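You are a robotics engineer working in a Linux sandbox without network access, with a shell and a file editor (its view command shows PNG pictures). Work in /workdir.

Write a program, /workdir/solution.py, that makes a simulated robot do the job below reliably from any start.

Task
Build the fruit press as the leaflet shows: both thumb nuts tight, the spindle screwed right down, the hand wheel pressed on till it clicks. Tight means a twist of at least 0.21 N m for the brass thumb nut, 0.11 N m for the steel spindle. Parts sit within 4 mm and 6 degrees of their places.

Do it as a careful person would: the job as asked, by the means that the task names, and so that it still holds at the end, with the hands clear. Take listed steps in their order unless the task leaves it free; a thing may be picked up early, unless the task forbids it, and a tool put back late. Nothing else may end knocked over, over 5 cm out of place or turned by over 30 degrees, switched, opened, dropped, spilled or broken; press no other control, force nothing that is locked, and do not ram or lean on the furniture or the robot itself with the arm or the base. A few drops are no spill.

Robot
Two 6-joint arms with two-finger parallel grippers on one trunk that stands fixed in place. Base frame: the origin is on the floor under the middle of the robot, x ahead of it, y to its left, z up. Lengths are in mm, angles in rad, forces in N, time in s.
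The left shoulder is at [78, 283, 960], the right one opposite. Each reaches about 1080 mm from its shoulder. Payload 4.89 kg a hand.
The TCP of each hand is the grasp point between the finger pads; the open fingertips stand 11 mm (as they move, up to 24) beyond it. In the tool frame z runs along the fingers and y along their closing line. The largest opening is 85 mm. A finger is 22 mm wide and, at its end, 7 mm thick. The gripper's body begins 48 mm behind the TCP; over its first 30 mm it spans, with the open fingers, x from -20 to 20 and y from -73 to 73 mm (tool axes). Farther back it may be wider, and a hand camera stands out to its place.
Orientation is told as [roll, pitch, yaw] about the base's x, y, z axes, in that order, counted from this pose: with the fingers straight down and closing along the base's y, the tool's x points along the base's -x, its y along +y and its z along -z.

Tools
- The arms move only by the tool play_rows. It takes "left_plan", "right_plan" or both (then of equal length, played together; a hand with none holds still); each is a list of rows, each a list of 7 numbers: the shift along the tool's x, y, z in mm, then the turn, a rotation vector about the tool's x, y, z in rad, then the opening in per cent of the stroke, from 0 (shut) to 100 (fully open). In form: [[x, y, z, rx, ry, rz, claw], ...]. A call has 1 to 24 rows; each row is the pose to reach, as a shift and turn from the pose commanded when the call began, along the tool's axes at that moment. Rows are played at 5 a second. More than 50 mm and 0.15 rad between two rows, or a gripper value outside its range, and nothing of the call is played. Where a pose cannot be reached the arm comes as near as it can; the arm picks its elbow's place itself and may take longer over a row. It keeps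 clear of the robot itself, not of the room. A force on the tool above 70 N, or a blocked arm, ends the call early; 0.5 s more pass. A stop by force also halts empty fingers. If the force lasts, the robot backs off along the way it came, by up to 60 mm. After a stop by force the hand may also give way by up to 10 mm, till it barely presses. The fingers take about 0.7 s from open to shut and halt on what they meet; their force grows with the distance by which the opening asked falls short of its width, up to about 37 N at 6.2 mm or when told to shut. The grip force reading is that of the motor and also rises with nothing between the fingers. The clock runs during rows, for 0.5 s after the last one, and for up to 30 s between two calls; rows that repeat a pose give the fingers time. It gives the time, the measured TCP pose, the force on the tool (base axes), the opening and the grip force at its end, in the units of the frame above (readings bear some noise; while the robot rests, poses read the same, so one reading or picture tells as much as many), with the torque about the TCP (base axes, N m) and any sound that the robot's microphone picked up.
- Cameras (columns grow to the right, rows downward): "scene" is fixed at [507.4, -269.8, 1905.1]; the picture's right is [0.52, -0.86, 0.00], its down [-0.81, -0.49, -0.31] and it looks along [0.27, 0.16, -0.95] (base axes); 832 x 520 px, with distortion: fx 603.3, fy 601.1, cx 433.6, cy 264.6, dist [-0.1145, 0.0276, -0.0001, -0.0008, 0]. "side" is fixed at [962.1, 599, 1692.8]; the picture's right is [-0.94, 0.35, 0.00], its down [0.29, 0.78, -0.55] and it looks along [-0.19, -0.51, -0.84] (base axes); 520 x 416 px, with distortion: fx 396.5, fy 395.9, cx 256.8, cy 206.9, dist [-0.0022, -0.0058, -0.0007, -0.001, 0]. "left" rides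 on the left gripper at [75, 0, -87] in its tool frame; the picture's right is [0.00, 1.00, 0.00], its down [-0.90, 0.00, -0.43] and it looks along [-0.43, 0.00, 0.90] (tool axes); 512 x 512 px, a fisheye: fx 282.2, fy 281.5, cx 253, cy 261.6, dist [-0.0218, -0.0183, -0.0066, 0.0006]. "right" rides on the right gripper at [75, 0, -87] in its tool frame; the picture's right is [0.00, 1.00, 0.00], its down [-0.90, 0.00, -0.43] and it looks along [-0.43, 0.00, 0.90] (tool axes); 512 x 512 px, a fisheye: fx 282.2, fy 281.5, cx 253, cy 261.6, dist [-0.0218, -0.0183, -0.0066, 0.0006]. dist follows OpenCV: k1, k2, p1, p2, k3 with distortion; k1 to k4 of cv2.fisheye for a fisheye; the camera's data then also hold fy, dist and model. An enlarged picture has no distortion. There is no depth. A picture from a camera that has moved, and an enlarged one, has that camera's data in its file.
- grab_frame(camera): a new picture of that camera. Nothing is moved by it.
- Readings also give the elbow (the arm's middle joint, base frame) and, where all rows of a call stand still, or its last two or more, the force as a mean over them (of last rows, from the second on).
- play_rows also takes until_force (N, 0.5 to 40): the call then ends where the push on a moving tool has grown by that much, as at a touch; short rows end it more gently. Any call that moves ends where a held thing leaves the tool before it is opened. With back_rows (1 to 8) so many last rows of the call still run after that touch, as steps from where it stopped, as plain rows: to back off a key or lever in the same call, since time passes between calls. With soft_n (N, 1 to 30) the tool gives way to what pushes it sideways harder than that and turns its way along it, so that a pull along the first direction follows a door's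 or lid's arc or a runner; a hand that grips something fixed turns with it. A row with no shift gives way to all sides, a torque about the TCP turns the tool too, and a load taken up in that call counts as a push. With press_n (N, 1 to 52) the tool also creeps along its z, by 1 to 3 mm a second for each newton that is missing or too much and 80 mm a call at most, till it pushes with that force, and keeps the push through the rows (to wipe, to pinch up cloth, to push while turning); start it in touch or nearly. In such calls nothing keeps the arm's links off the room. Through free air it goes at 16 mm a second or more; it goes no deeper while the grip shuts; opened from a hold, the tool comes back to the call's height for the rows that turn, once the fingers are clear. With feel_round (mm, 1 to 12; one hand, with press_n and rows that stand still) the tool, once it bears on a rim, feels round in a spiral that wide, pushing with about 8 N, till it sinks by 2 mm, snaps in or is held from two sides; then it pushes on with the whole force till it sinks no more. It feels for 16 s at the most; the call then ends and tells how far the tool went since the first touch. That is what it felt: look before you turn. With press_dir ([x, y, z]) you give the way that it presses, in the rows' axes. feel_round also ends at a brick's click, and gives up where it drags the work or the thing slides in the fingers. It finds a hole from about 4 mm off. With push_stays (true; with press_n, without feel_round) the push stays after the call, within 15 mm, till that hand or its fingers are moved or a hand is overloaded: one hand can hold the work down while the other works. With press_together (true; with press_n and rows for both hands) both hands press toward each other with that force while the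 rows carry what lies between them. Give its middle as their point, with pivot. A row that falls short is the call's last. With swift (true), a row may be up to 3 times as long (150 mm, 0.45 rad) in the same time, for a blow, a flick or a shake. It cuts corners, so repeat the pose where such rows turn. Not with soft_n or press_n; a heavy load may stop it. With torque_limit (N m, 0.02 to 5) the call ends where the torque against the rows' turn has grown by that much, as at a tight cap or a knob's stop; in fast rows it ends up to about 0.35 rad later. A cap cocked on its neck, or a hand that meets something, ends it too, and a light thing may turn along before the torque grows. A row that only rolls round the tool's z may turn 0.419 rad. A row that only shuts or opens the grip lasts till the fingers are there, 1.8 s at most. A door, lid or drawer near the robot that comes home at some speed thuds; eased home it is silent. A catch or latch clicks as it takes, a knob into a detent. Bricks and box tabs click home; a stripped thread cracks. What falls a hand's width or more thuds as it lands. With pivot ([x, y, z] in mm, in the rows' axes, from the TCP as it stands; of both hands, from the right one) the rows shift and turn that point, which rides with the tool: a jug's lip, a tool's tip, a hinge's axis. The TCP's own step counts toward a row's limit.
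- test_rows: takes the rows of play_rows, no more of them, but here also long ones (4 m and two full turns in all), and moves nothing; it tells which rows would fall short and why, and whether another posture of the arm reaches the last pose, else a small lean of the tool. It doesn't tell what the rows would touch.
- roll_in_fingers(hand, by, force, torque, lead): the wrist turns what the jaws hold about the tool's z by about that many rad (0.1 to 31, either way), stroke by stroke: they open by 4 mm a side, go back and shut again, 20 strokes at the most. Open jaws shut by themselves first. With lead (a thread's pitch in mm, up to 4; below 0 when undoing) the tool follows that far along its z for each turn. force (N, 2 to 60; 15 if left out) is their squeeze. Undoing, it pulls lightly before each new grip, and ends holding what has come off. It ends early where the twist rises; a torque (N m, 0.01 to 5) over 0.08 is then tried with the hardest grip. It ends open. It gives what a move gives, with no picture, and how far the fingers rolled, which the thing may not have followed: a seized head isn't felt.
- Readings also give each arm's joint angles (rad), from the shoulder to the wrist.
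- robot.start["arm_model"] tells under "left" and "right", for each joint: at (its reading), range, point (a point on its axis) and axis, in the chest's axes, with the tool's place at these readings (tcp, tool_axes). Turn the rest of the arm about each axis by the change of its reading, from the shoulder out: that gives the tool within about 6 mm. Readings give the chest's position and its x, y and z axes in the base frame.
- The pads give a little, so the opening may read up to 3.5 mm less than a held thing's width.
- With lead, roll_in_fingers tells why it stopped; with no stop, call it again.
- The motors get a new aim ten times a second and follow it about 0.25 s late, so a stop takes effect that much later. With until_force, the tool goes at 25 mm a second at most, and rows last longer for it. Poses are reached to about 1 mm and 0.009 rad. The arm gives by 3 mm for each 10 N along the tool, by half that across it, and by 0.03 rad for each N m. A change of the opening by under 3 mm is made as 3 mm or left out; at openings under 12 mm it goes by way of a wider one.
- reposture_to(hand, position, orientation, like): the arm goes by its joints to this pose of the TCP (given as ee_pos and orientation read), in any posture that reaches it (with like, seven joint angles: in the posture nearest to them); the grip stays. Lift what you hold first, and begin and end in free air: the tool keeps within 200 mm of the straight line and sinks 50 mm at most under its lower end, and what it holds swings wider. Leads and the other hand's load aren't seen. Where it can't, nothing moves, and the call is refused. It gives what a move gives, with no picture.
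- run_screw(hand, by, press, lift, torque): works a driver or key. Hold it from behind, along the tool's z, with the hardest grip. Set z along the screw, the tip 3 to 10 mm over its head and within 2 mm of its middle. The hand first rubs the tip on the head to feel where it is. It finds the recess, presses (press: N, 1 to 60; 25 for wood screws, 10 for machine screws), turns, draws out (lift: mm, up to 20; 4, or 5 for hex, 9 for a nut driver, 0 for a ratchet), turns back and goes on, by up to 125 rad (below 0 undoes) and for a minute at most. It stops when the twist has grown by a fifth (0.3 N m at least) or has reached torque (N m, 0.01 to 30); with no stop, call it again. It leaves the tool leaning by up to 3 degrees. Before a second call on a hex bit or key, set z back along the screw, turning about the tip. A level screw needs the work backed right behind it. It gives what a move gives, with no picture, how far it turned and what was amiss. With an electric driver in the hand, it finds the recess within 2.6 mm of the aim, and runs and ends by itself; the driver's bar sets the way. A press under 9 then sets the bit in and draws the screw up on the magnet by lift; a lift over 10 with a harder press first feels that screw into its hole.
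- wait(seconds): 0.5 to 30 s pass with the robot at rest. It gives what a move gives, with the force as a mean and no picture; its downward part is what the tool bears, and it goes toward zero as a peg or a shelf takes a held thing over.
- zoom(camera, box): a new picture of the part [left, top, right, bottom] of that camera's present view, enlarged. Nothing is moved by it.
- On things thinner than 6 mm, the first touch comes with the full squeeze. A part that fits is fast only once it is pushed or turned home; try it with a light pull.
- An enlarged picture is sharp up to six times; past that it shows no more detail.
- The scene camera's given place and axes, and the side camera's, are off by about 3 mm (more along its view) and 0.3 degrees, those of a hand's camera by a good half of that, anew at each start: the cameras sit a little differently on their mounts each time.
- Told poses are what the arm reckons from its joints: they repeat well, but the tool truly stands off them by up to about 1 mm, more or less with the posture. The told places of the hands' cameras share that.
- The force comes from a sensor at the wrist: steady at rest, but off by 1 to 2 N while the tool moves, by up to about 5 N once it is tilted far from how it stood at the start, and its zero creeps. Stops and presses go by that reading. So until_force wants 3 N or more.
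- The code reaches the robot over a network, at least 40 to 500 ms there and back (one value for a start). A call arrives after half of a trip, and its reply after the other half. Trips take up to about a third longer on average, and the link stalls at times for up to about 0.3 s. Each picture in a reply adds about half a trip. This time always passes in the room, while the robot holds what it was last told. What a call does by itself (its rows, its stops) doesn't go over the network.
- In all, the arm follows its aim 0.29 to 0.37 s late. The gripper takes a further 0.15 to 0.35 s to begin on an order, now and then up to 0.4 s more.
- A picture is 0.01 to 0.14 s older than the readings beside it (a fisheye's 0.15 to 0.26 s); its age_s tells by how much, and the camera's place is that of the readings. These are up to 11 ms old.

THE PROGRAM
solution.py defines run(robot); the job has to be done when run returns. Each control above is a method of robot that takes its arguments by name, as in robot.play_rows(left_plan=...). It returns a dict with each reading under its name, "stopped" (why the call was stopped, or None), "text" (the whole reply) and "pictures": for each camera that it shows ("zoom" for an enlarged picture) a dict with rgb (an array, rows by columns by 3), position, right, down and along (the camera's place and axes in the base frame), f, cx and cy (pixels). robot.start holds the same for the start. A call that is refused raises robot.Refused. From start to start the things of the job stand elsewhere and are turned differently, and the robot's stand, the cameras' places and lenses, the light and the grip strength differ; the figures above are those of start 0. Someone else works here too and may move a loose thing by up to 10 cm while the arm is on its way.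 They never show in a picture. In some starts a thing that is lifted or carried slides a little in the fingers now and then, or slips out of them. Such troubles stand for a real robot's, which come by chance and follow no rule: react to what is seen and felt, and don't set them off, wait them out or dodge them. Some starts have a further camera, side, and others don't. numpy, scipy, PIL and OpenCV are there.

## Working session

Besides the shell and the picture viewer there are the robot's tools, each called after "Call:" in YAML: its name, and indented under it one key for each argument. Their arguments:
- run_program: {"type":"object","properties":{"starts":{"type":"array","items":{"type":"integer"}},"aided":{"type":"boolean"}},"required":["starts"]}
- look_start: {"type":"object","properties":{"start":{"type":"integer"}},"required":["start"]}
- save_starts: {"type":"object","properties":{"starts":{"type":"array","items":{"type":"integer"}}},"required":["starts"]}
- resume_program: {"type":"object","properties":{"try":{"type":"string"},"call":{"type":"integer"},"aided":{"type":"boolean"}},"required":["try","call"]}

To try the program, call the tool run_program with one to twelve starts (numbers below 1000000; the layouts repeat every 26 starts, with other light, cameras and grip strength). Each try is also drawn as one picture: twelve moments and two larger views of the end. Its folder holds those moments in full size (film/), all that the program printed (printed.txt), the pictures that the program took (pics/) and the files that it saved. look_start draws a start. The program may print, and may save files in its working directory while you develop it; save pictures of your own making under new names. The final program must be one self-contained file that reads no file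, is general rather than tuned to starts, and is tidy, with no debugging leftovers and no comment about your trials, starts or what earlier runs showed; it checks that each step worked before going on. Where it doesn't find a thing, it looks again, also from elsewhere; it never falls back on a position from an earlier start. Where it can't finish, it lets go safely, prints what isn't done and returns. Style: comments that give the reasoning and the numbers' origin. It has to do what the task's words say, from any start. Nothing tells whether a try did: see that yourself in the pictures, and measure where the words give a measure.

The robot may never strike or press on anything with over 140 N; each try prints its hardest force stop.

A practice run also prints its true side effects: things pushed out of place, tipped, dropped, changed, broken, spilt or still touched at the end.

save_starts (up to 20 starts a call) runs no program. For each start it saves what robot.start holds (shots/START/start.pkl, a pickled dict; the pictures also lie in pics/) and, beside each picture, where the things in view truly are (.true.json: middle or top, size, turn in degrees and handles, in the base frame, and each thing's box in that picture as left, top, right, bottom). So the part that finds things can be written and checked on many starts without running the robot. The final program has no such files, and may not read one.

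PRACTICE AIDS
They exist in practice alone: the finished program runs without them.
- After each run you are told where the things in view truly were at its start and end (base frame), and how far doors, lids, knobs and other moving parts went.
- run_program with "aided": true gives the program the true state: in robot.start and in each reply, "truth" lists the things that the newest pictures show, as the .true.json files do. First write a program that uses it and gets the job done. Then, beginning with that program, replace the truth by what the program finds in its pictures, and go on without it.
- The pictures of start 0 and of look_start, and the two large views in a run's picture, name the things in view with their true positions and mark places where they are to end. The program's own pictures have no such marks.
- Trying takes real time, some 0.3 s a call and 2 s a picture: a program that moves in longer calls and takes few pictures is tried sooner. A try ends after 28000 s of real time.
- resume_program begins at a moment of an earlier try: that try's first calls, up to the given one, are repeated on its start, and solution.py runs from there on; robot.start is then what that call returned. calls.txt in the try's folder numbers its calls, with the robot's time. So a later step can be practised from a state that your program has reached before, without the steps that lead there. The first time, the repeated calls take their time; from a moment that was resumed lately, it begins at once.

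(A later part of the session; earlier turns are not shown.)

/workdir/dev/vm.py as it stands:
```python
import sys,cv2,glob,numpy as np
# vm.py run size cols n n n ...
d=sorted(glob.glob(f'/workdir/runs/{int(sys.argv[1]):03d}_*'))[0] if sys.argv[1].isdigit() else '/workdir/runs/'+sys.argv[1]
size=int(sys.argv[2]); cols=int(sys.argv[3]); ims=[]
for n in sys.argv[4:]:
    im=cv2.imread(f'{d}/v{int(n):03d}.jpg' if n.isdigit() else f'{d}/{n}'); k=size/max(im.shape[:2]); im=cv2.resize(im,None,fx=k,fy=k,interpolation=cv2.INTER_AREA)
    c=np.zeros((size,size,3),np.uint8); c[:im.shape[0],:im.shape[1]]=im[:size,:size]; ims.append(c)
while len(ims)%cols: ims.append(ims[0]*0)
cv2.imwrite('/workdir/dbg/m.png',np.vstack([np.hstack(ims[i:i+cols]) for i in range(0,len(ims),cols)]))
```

Call:
run_program:
  starts: [1,2,3,4]
  aided: true

```text
start 1: the program ran to its end; ended at 400 s after 211 calls; force stops 0; side effects: none; picture: runs/016_start1/film.png
truly, at the start (base frame, mm): green press pan middle [795.0, -138.0, 839.0], turned -89.0 degrees; slotted basket ring middle [860.0, -350.0, 748.0], turned 125.0 degrees; oak stave middle [753.0, 174.0, 795.0], turned -13.0 degrees; oak stave middle [744.0, 133.0, 795.0], turned -13.0 degrees; oak stave middle [735.0, 92.0, 795.0], turned -13.0 degrees; oak stave middle [726.0, 51.0, 795.0], turned -13.0 degrees; oak stave middle [878.0, 162.0, 795.0], turned 18.0 degrees; oak stave middle [891.0, 122.0, 795.0], turned 18.0 degrees; oak stave middle [905.0, 82.0, 795.0], turned 18.0 degrees; oak stave middle [918.0, 42.0, 795.0], turned 18.0 degrees; steel top hoop middle [873.0, -601.0, 747.0], turned 82.0 degrees; press plate middle [708.0, -311.0, 792.0], turned -86.0 degrees; green cross bar middle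 [863.0, 270.0, 750.0], turned 17.0 degrees; brass thumb nut middle [657.0, -400.0, 747.0], turned -4.0 degrees; brass thumb nut middle [627.0, -233.0, 747.0], turned 35.0 degrees; steel spindle middle [729.0, -422.0, 779.0], turned -88.0 degrees
truly, at the end (base frame, mm): green press pan middle [795.0, -138.0, 839.0], turned -89.0 degrees; slotted basket ring middle [807.0, -138.0, 784.0], turned -133.0 degrees; oak stave middle [757.0, -140.0, 826.0], turned 92.0 degrees; oak stave middle [843.0, -172.0, 826.0], turned 47.0 degrees; oak stave middle [856.0, -136.0, 826.0], turned 92.0 degrees; oak stave middle [773.0, -175.0, 826.0], turned -43.0 degrees; oak stave middle [805.0, -88.0, 826.0], turned 2.0 degrees; oak stave middle [770.0, -104.0, 826.0], turned 47.0 degrees; oak stave middle [841.0, -101.0, 826.0], turned -43.0 degrees; oak stave middle [808.0, -187.0, 826.0], turned 2.0 degrees; steel top hoop middle [873.0, -601.0, 747.0], turned 82.0 degrees; press plate middle [708.0, -311.0, 792.0], turned -86.0 degrees; green cross bar middle [863.0, 270.0, 750.0], turned 17.0 degrees; brass thumb nut middle [657.0, -400.0, 747.0], turned -4.0 degrees; brass thumb nut middle [627.0, -233.0, 747.0], turned 35.0 degrees; steel spindle middle [729.0, -422.0, 779.0], turned -88.0 degrees
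Starting a step again: the stave sits 4.5 mm and 5 degrees off its place.
Not finished: not found again: stave. Still to fit: stave, hoop, plate, bar, nut, nut, spindle, wheel.

start 2: the program ran to its end; ended at 283 s after 144 calls; force stops 0; side effects: none; picture: runs/016_start2/film.png
truly, at the start (base frame, mm): green press pan middle [798.0, -56.0, 839.0], turned -97.0 degrees; slotted basket ring middle [872.0, -257.0, 748.0], turned -84.0 degrees; oak stave middle [706.0, 277.0, 795.0], turned 21.0 degrees; oak stave middle [721.0, 238.0, 795.0], turned 21.0 degrees; oak stave middle [736.0, 199.0, 795.0], turned 21.0 degrees; oak stave middle [751.0, 160.0, 795.0], turned 21.0 degrees; oak stave middle [837.0, 246.0, 795.0], turned 15.0 degrees; oak stave middle [848.0, 205.0, 795.0], turned 15.0 degrees; oak stave middle [858.0, 164.0, 795.0], turned 15.0 degrees; oak stave middle [869.0, 124.0, 795.0], turned 15.0 degrees; steel top hoop middle [853.0, -476.0, 747.0], turned 9.0 degrees; press plate middle [707.0, -236.0, 792.0], turned -91.0 degrees; green cross bar middle [598.0, 77.0, 750.0], turned 88.0 degrees; brass thumb nut middle [623.0, -291.0, 747.0], turned -75.0 degrees; brass thumb nut middle [630.0, -158.0, 747.0], turned -69.0 degrees; steel spindle middle [698.0, -362.0, 779.0], turned -72.0 degrees
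truly, at the end (base frame, mm): green press pan middle [798.0, -56.0, 839.0], turned -97.0 degrees; slotted basket ring middle [823.0, -41.0, 789.0], turned -49.0 degrees; oak stave middle [706.0, 277.0, 795.0], turned 21.0 degrees; oak stave middle [721.0, 238.0, 795.0], turned 21.0 degrees; oak stave middle [736.0, 199.0, 795.0], turned 21.0 degrees; oak stave middle [751.0, 160.0, 795.0], turned 21.0 degrees; oak stave middle [837.0, 246.0, 795.0], turned 15.0 degrees; oak stave middle [848.0, 205.0, 795.0], turned 15.0 degrees; oak stave middle [886.0, 75.0, 767.0], turned 17.0 degrees; oak stave middle [887.0, 63.0, 755.0], turned 15.0 degrees; steel top hoop middle [853.0, -476.0, 747.0], turned 9.0 degrees; press plate middle [707.0, -236.0, 792.0], turned -91.0 degrees; green cross bar middle [598.0, 77.0, 750.0], turned 88.0 degrees; brass thumb nut middle [623.0, -291.0, 747.0], turned -75.0 degrees; brass thumb nut middle [630.0, -158.0, 747.0], turned -69.0 degrees; steel spindle middle [698.0, -362.0, 779.0], turned -72.0 degrees
Starting a step again: the stave sits 3.3 mm and 4 degrees off its place.
Starting a step again: the stave stops 26 mm short of its place.
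Not finished: the stave does not show where it should be. Still to fit: stave, stave, stave, stave, stave, stave, stave, stave, hoop, plate, bar, nut, nut, spindle, wheel.

start 3: the program ran to its end; ended at 1109 s after 333 calls; force stops 0; side effects: none; picture: runs/016_start3/film.png
truly, at the start (base frame, mm): green press pan middle [784.0, -10.0, 839.0], turned -90.0 degrees; slotted basket ring middle [845.0, -259.0, 748.0], turned -96.0 degrees; oak stave middle [753.0, 320.0, 795.0], turned 1.0 degrees; oak stave middle [753.0, 278.0, 795.0], turned 1.0 degrees; oak stave middle [754.0, 236.0, 795.0], turned 1.0 degrees; oak stave middle [754.0, 194.0, 795.0], turned 1.0 degrees; oak stave middle [912.0, 301.0, 795.0], turned 15.0 degrees; oak stave middle [923.0, 261.0, 795.0], turned 15.0 degrees; oak stave middle [934.0, 220.0, 795.0], turned 15.0 degrees; oak stave middle [945.0, 180.0, 795.0], turned 15.0 degrees; steel top hoop middle [872.0, -460.0, 747.0], turned -92.0 degrees; press plate middle [624.0, -218.0, 792.0], turned -178.0 degrees; green cross bar middle [647.0, 269.0, 750.0], turned -75.0 degrees; brass thumb nut middle [653.0, -347.0, 747.0], turned -37.0 degrees; brass thumb nut middle [622.0, -147.0, 747.0], turned -91.0 degrees; steel spindle middle [725.0, -178.0, 753.0], turned -111.0 degrees
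truly, at the end (base frame, mm): green press pan middle [784.0, -10.0, 839.0], turned -90.0 degrees; slotted basket ring middle [795.0, -10.0, 784.0], turned 0.0 degrees; oak stave middle [761.0, -45.0, 826.0], turned -45.0 degrees; oak stave middle [746.0, -10.0, 826.0], turned -90.0 degrees; oak stave middle [761.0, 25.0, 826.0], turned 45.0 degrees; oak stave middle [795.0, 39.0, 826.0], turned 1.0 degrees; oak stave middle [831.0, 25.0, 826.0], turned -45.0 degrees; oak stave middle [845.0, -10.0, 826.0], turned -90.0 degrees; oak stave middle [831.0, -45.0, 826.0], turned 45.0 degrees; oak stave middle [796.0, -60.0, 826.0], turned 0.0 degrees; steel top hoop middle [795.0, -10.0, 870.0], turned -32.0 degrees; press plate middle [796.0, -9.0, 834.0], turned -162.0 degrees; green cross bar middle [796.0, -11.0, 915.0], turned 90.0 degrees; brass thumb nut middle [795.0, -95.0, 930.0], turned -51.0 degrees; brass thumb nut middle [795.0, 75.0, 930.0], turned -104.0 degrees; steel spindle middle [796.0, -11.0, 921.0], turned 159.0 degrees

start 4: the program ran to its end; ended at 1342 s after 464 calls; force stops 0; side effects: none; picture: runs/016_start4/film.png
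truly, at the start (base frame, mm): green press pan middle [837.0, -90.0, 839.0], turned -93.0 degrees; slotted basket ring middle [903.0, -388.0, 748.0], turned -11.0 degrees; oak stave middle [806.0, 203.0, 795.0], turned -2.0 degrees; oak stave middle [805.0, 161.0, 795.0], turned -2.0 degrees; oak stave middle [804.0, 119.0, 795.0], turned -2.0 degrees; oak stave middle [803.0, 77.0, 795.0], turned -2.0 degrees; oak stave middle [934.0, 226.0, 795.0], turned -3.0 degrees; oak stave middle [932.0, 184.0, 795.0], turned -3.0 degrees; oak stave middle [930.0, 143.0, 795.0], turned -3.0 degrees; oak stave middle [927.0, 101.0, 795.0], turned -3.0 degrees; steel top hoop middle [919.0, -592.0, 747.0], turned -136.0 degrees; press plate middle [764.0, -260.0, 792.0], turned -93.0 degrees; green cross bar middle [724.0, 219.0, 750.0], turned -93.0 degrees; brass thumb nut middle [691.0, -351.0, 747.0], turned 169.0 degrees; brass thumb nut middle [681.0, -249.0, 747.0], turned 40.0 degrees; steel spindle middle [775.0, -412.0, 779.0], turned -85.0 degrees
truly, at the end (base frame, mm): green press pan middle [774.0, -88.0, 839.0], turned -105.0 degrees; slotted basket ring middle [786.0, -90.0, 784.0], turned 76.0 degrees; oak stave middle [761.0, -47.0, 826.0], turned 31.0 degrees; oak stave middle [737.0, -78.0, 826.0], turned -105.0 degrees; oak stave middle [811.0, -133.0, 826.0], turned 30.0 degrees; oak stave middle [743.0, -116.0, 826.0], turned -60.0 degrees; oak stave middle [774.0, -138.0, 826.0], turned -15.0 degrees; oak stave middle [834.0, -103.0, 826.0], turned -104.0 degrees; oak stave middle [829.0, -65.0, 826.0], turned -60.0 degrees; oak stave middle [798.0, -42.0, 826.0], turned -15.0 degrees; steel top hoop middle [785.0, -91.0, 870.0], turned -77.0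 degrees; press plate middle [785.0, -91.0, 834.0], turned -93.0 degrees; green cross bar middle [785.0, -90.0, 915.0], turned -105.0 degrees; brass thumb nut middle [763.0, -173.0, 930.0], turned 146.0 degrees; brass thumb nut middle [807.0, -8.0, 930.0], turned 28.0 degrees; steel spindle middle [785.0, -90.0, 921.0], turned -74.0 degrees
Starting a step again: the left arm has no clear way.
Starting a step again: the spindle sits 3.8 mm and 2 degrees off its place.
Starting a step again: the right arm was stopped on its way: stopped in row 6 (right hand): the held thing left the tool; the commanded pose is now the measured one.
Starting a step again: no hand can get at the spindle.
Starting a step again: no hand can get at the spindle.
Starting a step again: no hand can get at the spindle.
Not finished: no hand can get at the spindle. Still to fit: spindle, wheel.
```

```bash
cd /workdir; cat > dev/lg.sh <<'E'
#!/bin/bash
# lg.sh run start [sed range]
f=/workdir/runs/$(printf %03d $1)_start$2/log.txt
grep -v ' find ' $f | sed -e 's/stopped in row \([0-9]*\) ([a-z]* hand): the force on the tool changed.*tool got/TOUCH/' -e 's/the twist at the wrist rose to the torque asked for/TIGHT/' -e 's/, /,/g' -e 's/-0\.0\b/0/g' -e 's/\.0\b//g' | sed -n "${3:-1,\$}p"
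E
dev/lg.sh 16 2 | head -24 | cut -c1-140; echo; dev/lg.sh 16 1 | grep -B8 -m1 TROUBLE | cut -c1-140;  dev/lg.sh 16 1 | grep -E 'lowered|PLAN' | cut -c1-70
```

```text
#12 spindle in block 0.63
#15 see 1 pan 0.66 [810.8,-59.2,740,0,0,-97.4] d [1.2,0.6,0,0,0,-0.2]
#15 PULL 2.04 None
#15 PLAN ring right 0.00 18 1.23
#17 see 2 ring 0.70 [873.5,-258.3,740,0,0,50.6] d [1,0.1,0,0,0,-0.1]
#20 gripped 18.00 [0.2,-0.6,0.7]
#24 see 3 ring 0.79 [810.6,-59.7,801.8,0,-0.2,82.4] d [-0.1,-0.4,0.1,0,0,-0.3]
#25 see 4 pan 0.82 [810.2,-59.2,740,0,0,-97.1] d [-0.6,0,0,0,0,0.3]
#27 lowered None 0.58 [0.2,0.3,2.6] [-0.13,-0.12,0.05] 18.00
#30 see 5 ring 0.73 [810.7,-59,776.5,-0.1,-0.2,83] d [0.5,0.2,0.5,0.1,-0.1,0.1]
#30 PLAN stave left -0.26 30 2.08
#35 see 6 stave 0.84 [869.8,123.8,748,0,0,14.5] d [-0.3,2.7,0,0,0,0]
#38 gripped 30.00 [-0.8,0.3,0.5]
#42 see 7 stave 0.83 [804.1,-108.8,807.7,-0.1,-0.2,-7.2] d [0.3,-0.1,0.6,-0.2,-0.1,-0.1]
#43 see 8 ring 0.62 [810.8,-58.2,776,0,0,83.3] d [0.6,1.1,0,0,0,0.4]
#45 lowered None 0.76 [-1.6,0.8,5] [-0.03,-0.1,0.02] 30.00
#48 see 9 stave 0.89 [805.3,-107.9,780,3.6,-0.4,-6.7] d [0.4,-0.1,1,3.6,-0.6,0]
#48 TROUBLE the stave sits 3.3 mm and 4 degrees off its place
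#57 scene pan 0.60 [810.8,-59.2,740,0,0,-97.2]
#57 scene rack 0.89 [854.4,182.2,740,0,0,14.5]
#57 scene stave 0.75 [805.5,-108.6,780,3.6,-0.3,-6.4]
#57 scene rack 0.84 [730.5,216.2,740,0,0,21.1]
#57 scene hoop 0.75 [853.5,-475.6,740,0,0,0]
#57 scene bar 0.83 [599.9,74.5,740,0,0,88.4]

#172 see 37 stave 0.91 [756.7,-138.4,779.5,0.2,0,-88.3] d [0.4,-0.5,0.5,0.2,-0.1,0.1]
#172 PLAN stave right 0.00 8 0.98
#174 see 38 stave 0.79 [725,52.3,748,0,0,-12.7] d [2.8,2,0,0,0,0.2]
#177 gripped 8.10 [-0.1,-0.5,0.2]
#180 see 39 stave 0.87 [771.9,-172.7,803,0.4,0.1,-43.4] d [-0.1,0.1,-3.2,0.1,0.1,0.1]
#181 see 40 ring 0.80 [806.3,-136.3,776,0,0,92.1] d [0,0.2,0,0,0,0.5]
#183 lowered None 0.63 [-0.4,-0.7,2.4] [0.1,-0.02,0.02] 8.10
#186 see 41 stave 0.80 [775.4,-177.3,783.5,-2.1,-4.6,-43.1] d [3.2,-4.3,4.5,-3.6,-3.5,-0.2]
#186 TROUBLE the stave sits 4.5 mm and 5 degrees off its place
#18 PLAN ring right 0.00 18 1.14
#30 lowered TOUCH 0.11 [-0.1,0.2,-0.1] [0,0,0.01] 17.90
#33 PLAN stave left -0.52 30 3.44
#47 lowered TOUCH 11.36 [0.1,-0.6,0.7] [-0.06,0.02,-0.01] 30.00
#54 lowered None 0.73 [-0.6,0.6,3.6] [-0.11,0,-0.02] 30.00
#57 PLAN stave right 0.00 8 3.68
#72 lowered None 0.42 [-0.7,0.1,4.4] [-0.02,0.03,0.01] 8.10
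#75 PLAN stave right 0.00 8 3.34
#88 lowered None 0.27 [-0.5,0.1,4.1] [-0.03,0.04,0.01] 8.10
#91 PLAN stave left 0.26 8 1.32
#106 lowered None 0.19 [-0.8,0.1,2.5] [-0.04,-0.08,0.04] 8.10
#109 PLAN stave left 0.79 8 4.29
#121 lowered None 0.10 [-2.3,1,2] [-0.12,-0.42,-0.03] 8.10
#124 PLAN stave left 0.26 8 1.90
#136 lowered None 0.21 [-1.6,0.9,3] [-0.06,-0.16,0] 8.10
#139 PLAN stave right -0.26 8 1.65
#156 lowered TOUCH 10.89 [0.2,0.2,1.6] [0.01,0.08,0.03] 8.10
#163 lowered TOUCH 11.24 [-0.4,-0.5,1.9] [0.06,0,0] 8.10
#166 lowered TOUCH 11.04 [0,-0.4,0] [0.16,-0.02,-0.01] 8.10
#169 lowered None 0.44 [-1.1,0.5,5.2] [0.07,0.11,0.04] 8.10
#172 PLAN stave right 0.00 8 0.98
#183 lowered None 0.63 [-0.4,-0.7,2.4] [0.1,-0.02,0.02] 8.10
```

```bash
cd /workdir; python3 dev/vm.py 016_start2 380 4 7 8 9 9; cp dbg/m.png dbg/m2.png;  python3 dev/vm.py 016_start1 380 4 38 39 40 41; python3 -c "
import cv2,numpy as np
cv2.imwrite('dbg/m.png',np.vstack([cv2.imread('dbg/m2.png'),cv2.imread('dbg/m.png')]))"; dev/lg.sh 16 2 | sed -n '25,80p' | grep -v scene | cut -c1-140
```

```text
#57 lost []
#57 PLAN stave left -0.26 30 2.54
#60 see 21 stave 0.76 [859.3,164.6,748,0,0,14.4] d [0,0.2,0,0,0,-0.1]
#63 gripped 30.00 [-0.8,1.3,1.9]
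#67 see 22 stave 0.61 [806.8,-106.7,806.3,0.9,-0.4,-6.5] d [0.9,-0.3,0.1,0.6,-0.5,0]
#68 see 23 ring 0.59 [810.8,-58.3,776,0,0,83.4] d [0,-0.1,0,0,0,0.1]
#70 lowered TOUCH 19.66 [-0.5,1.1,0.8] [-0.08,-0.18,0] 30.00
#74 see 24 stave 0.48 [802.4,-116.8,812.8,-3.5,1.2,-6.5] d [-2.2,-8.9,6.3,-3.3,1.1,0.1]
#75 see 25 ring 0.42 [808.8,-62.8,776,0,0,82.8] d [-2,-4.6,0,0,0,-0.6]
#77 lowered TOUCH 24.91 [-0.3,0.1,2.4] [-0.1,-0.24,0.03] 30.00
#80 lowered TOUCH 25.21 [-0.5,-0.1,1.4] [-0.03,-0.17,-0.02] 30.00
#83 lowered TOUCH 25.21 [-0.8,0.4,1.1] [-0.04,-0.17,0] 30.00
#86 lowered TOUCH 25.01 [-0.3,0.6,0.8] [-0.06,-0.16,-0.02] 30.00
#89 lowered TOUCH 25.21 [-0.6,0.2,0.5] [-0.05,-0.14,-0.02] 30.00
#92 lowered TOUCH 24.91 [-0.5,0.1,0.8] [-0.06,-0.14,-0.01] 30.00
#95 lowered TOUCH 24.91 [-1,0.1,1.4] [-0.05,-0.19,0] 30.00
#98 lowered TOUCH 24.91 [-1.4,-0.4,1.1] [-0.06,-0.13,0.01] 30.00
#101 lowered TOUCH 24.81 [-1.4,0.6,-0.1] [0.02,-0.1,0.06] 30.00
#104 lowered TOUCH 24.81 [-0.7,0.4,1.1] [0,-0.18,-0.01] 30.00
#107 lowered TOUCH 25.01 [-0.2,-0.2,1.3] [-0.04,-0.23,0] 30.00
#110 lowered TOUCH 25.11 [0,-0.3,0.8] [-0.03,-0.21,-0.02] 30.00
#113 lowered TOUCH 24.91 [-0.8,-0.1,0.8] [-0.07,-0.2,-0.02] 30.00
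#116 lowered TOUCH 24.61 [-0.3,0.2,0.8] [-0.05,-0.23,-0.01] 30.00
#119 lowered TOUCH 24.41 [-0.9,0.3,0.8] [-0.11,-0.12,0.01] 30.00
#122 lowered TOUCH 25.01 [-1.2,-0.1,1.2] [-0.03,-0.1,0.04] 30.00
#125 lowered TOUCH 24.41 [-0.3,0.1,1] [-0.08,-0.11,-0.03] 30.00
#128 lowered TOUCH 25.31 [-1.1,-0.2,1.2] [-0.04,-0.24,0] 30.00
#131 lowered TOUCH 25.71 [-0.7,-0.2,-0.2] [-0.01,-0.17,0.01] 30.00
#133 TROUBLE the stave stops 26 mm short of its place
#135 see 26 stave 0.41 [869,121.7,784.5,-0.9,1.1,14.3] d [-2.9,-2.1,0,-0.7,1.3,0.1]
#136 see 27 rack 0.73 [854.2,185.1,740,0,0,14.5] d [0.1,0.1,0,0,0,0]
#138 lowered None -0.13 [-1.7,0,25.1] [-0.27,0.13,0.01] 30.00
#141 see 28 stave 0.28 [867.9,125.5,746.9,5.1,3.4,15.1] d [-2,1.5,-1.1,4.6,4,0.7]
```

View /workdir/dbg/m.png

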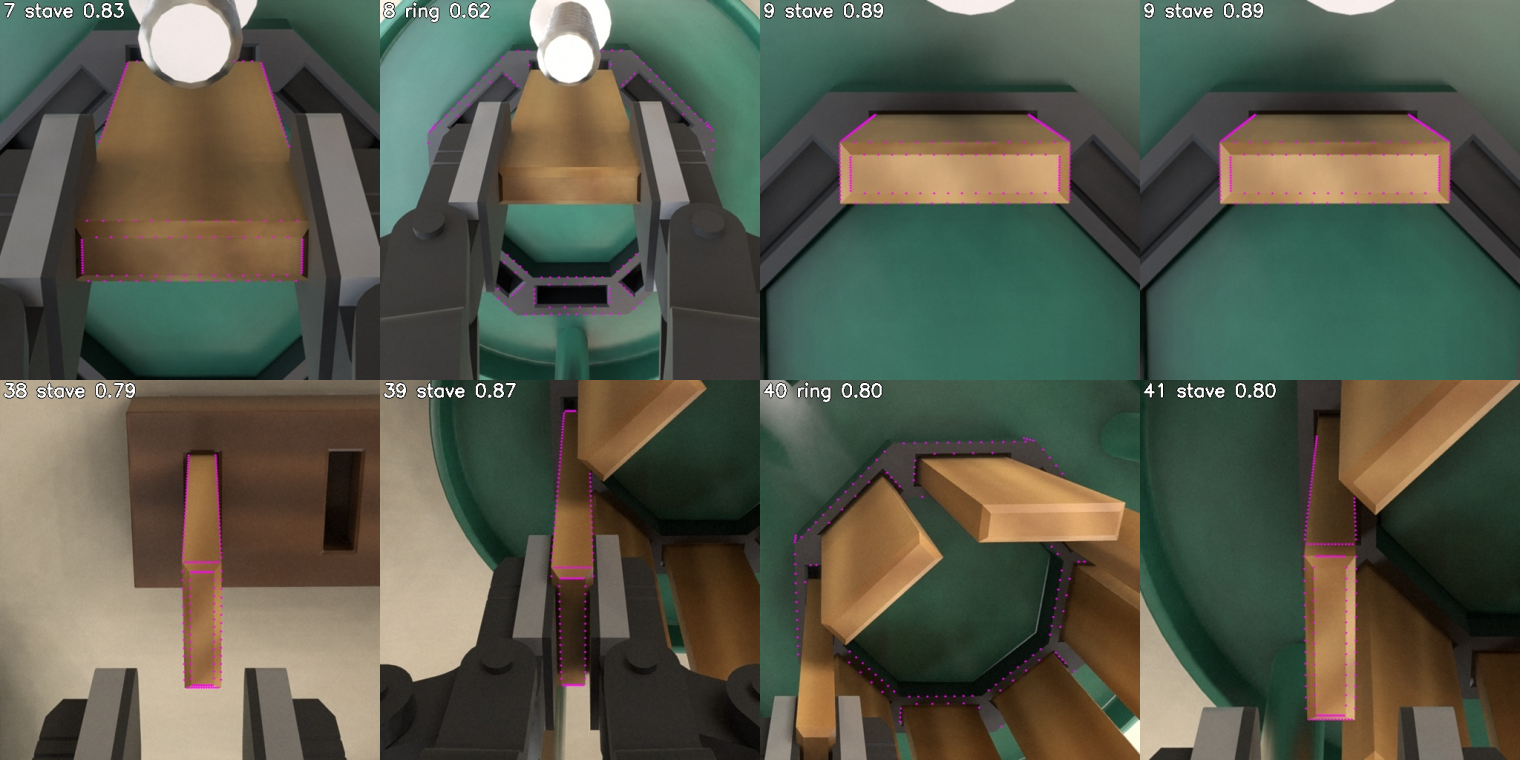

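```bash
cd /workdir && ls src dev runs && wc -l src/*.py
```

```text
dev:
build.py
collect.py
dbg.py
fit0.py
geo.py
lg.sh
lib.py
mont.py
surveyonly.py
t1.py
t10.py
t11.py
t12.py
t13.py
t14.py
t15.py
t16.py
t17.py
t2.py
t3.py
t4.py
t5.py
t6.py
t7.py
t8.py
t9.py
vm.py
x0.py
x1.py
x2.py
x3.py
x4.py

runs:
002_start0
003_start0
004_start0
005_start0
006_start0
007_start0
008_start14
008_start15
008_start3
008_start5
008_start7
008_start9
009_start0
009_start1
009_start10
009_start11
009_start12
009_start13
009_start16
009_start17
009_start2
009_start4
009_start6
009_start8
010_start3
011_start0
012_start0
013_start0
014_start0
015_start0
016_start1
016_start2
016_start3
016_start4

src:
10_base.py
20_shapes.py
30_vision.py
40_arm.py
50_bench.py
60_plan.py
70_hands.py
80_job.py
   86 src/10_base.py
  353 src/20_shapes.py
  258 src/30_vision.py
  208 src/40_arm.py
  206 src/50_bench.py
  162 src/60_plan.py
  173 src/70_hands.py
  295 src/80_job.py
 1741 total
```

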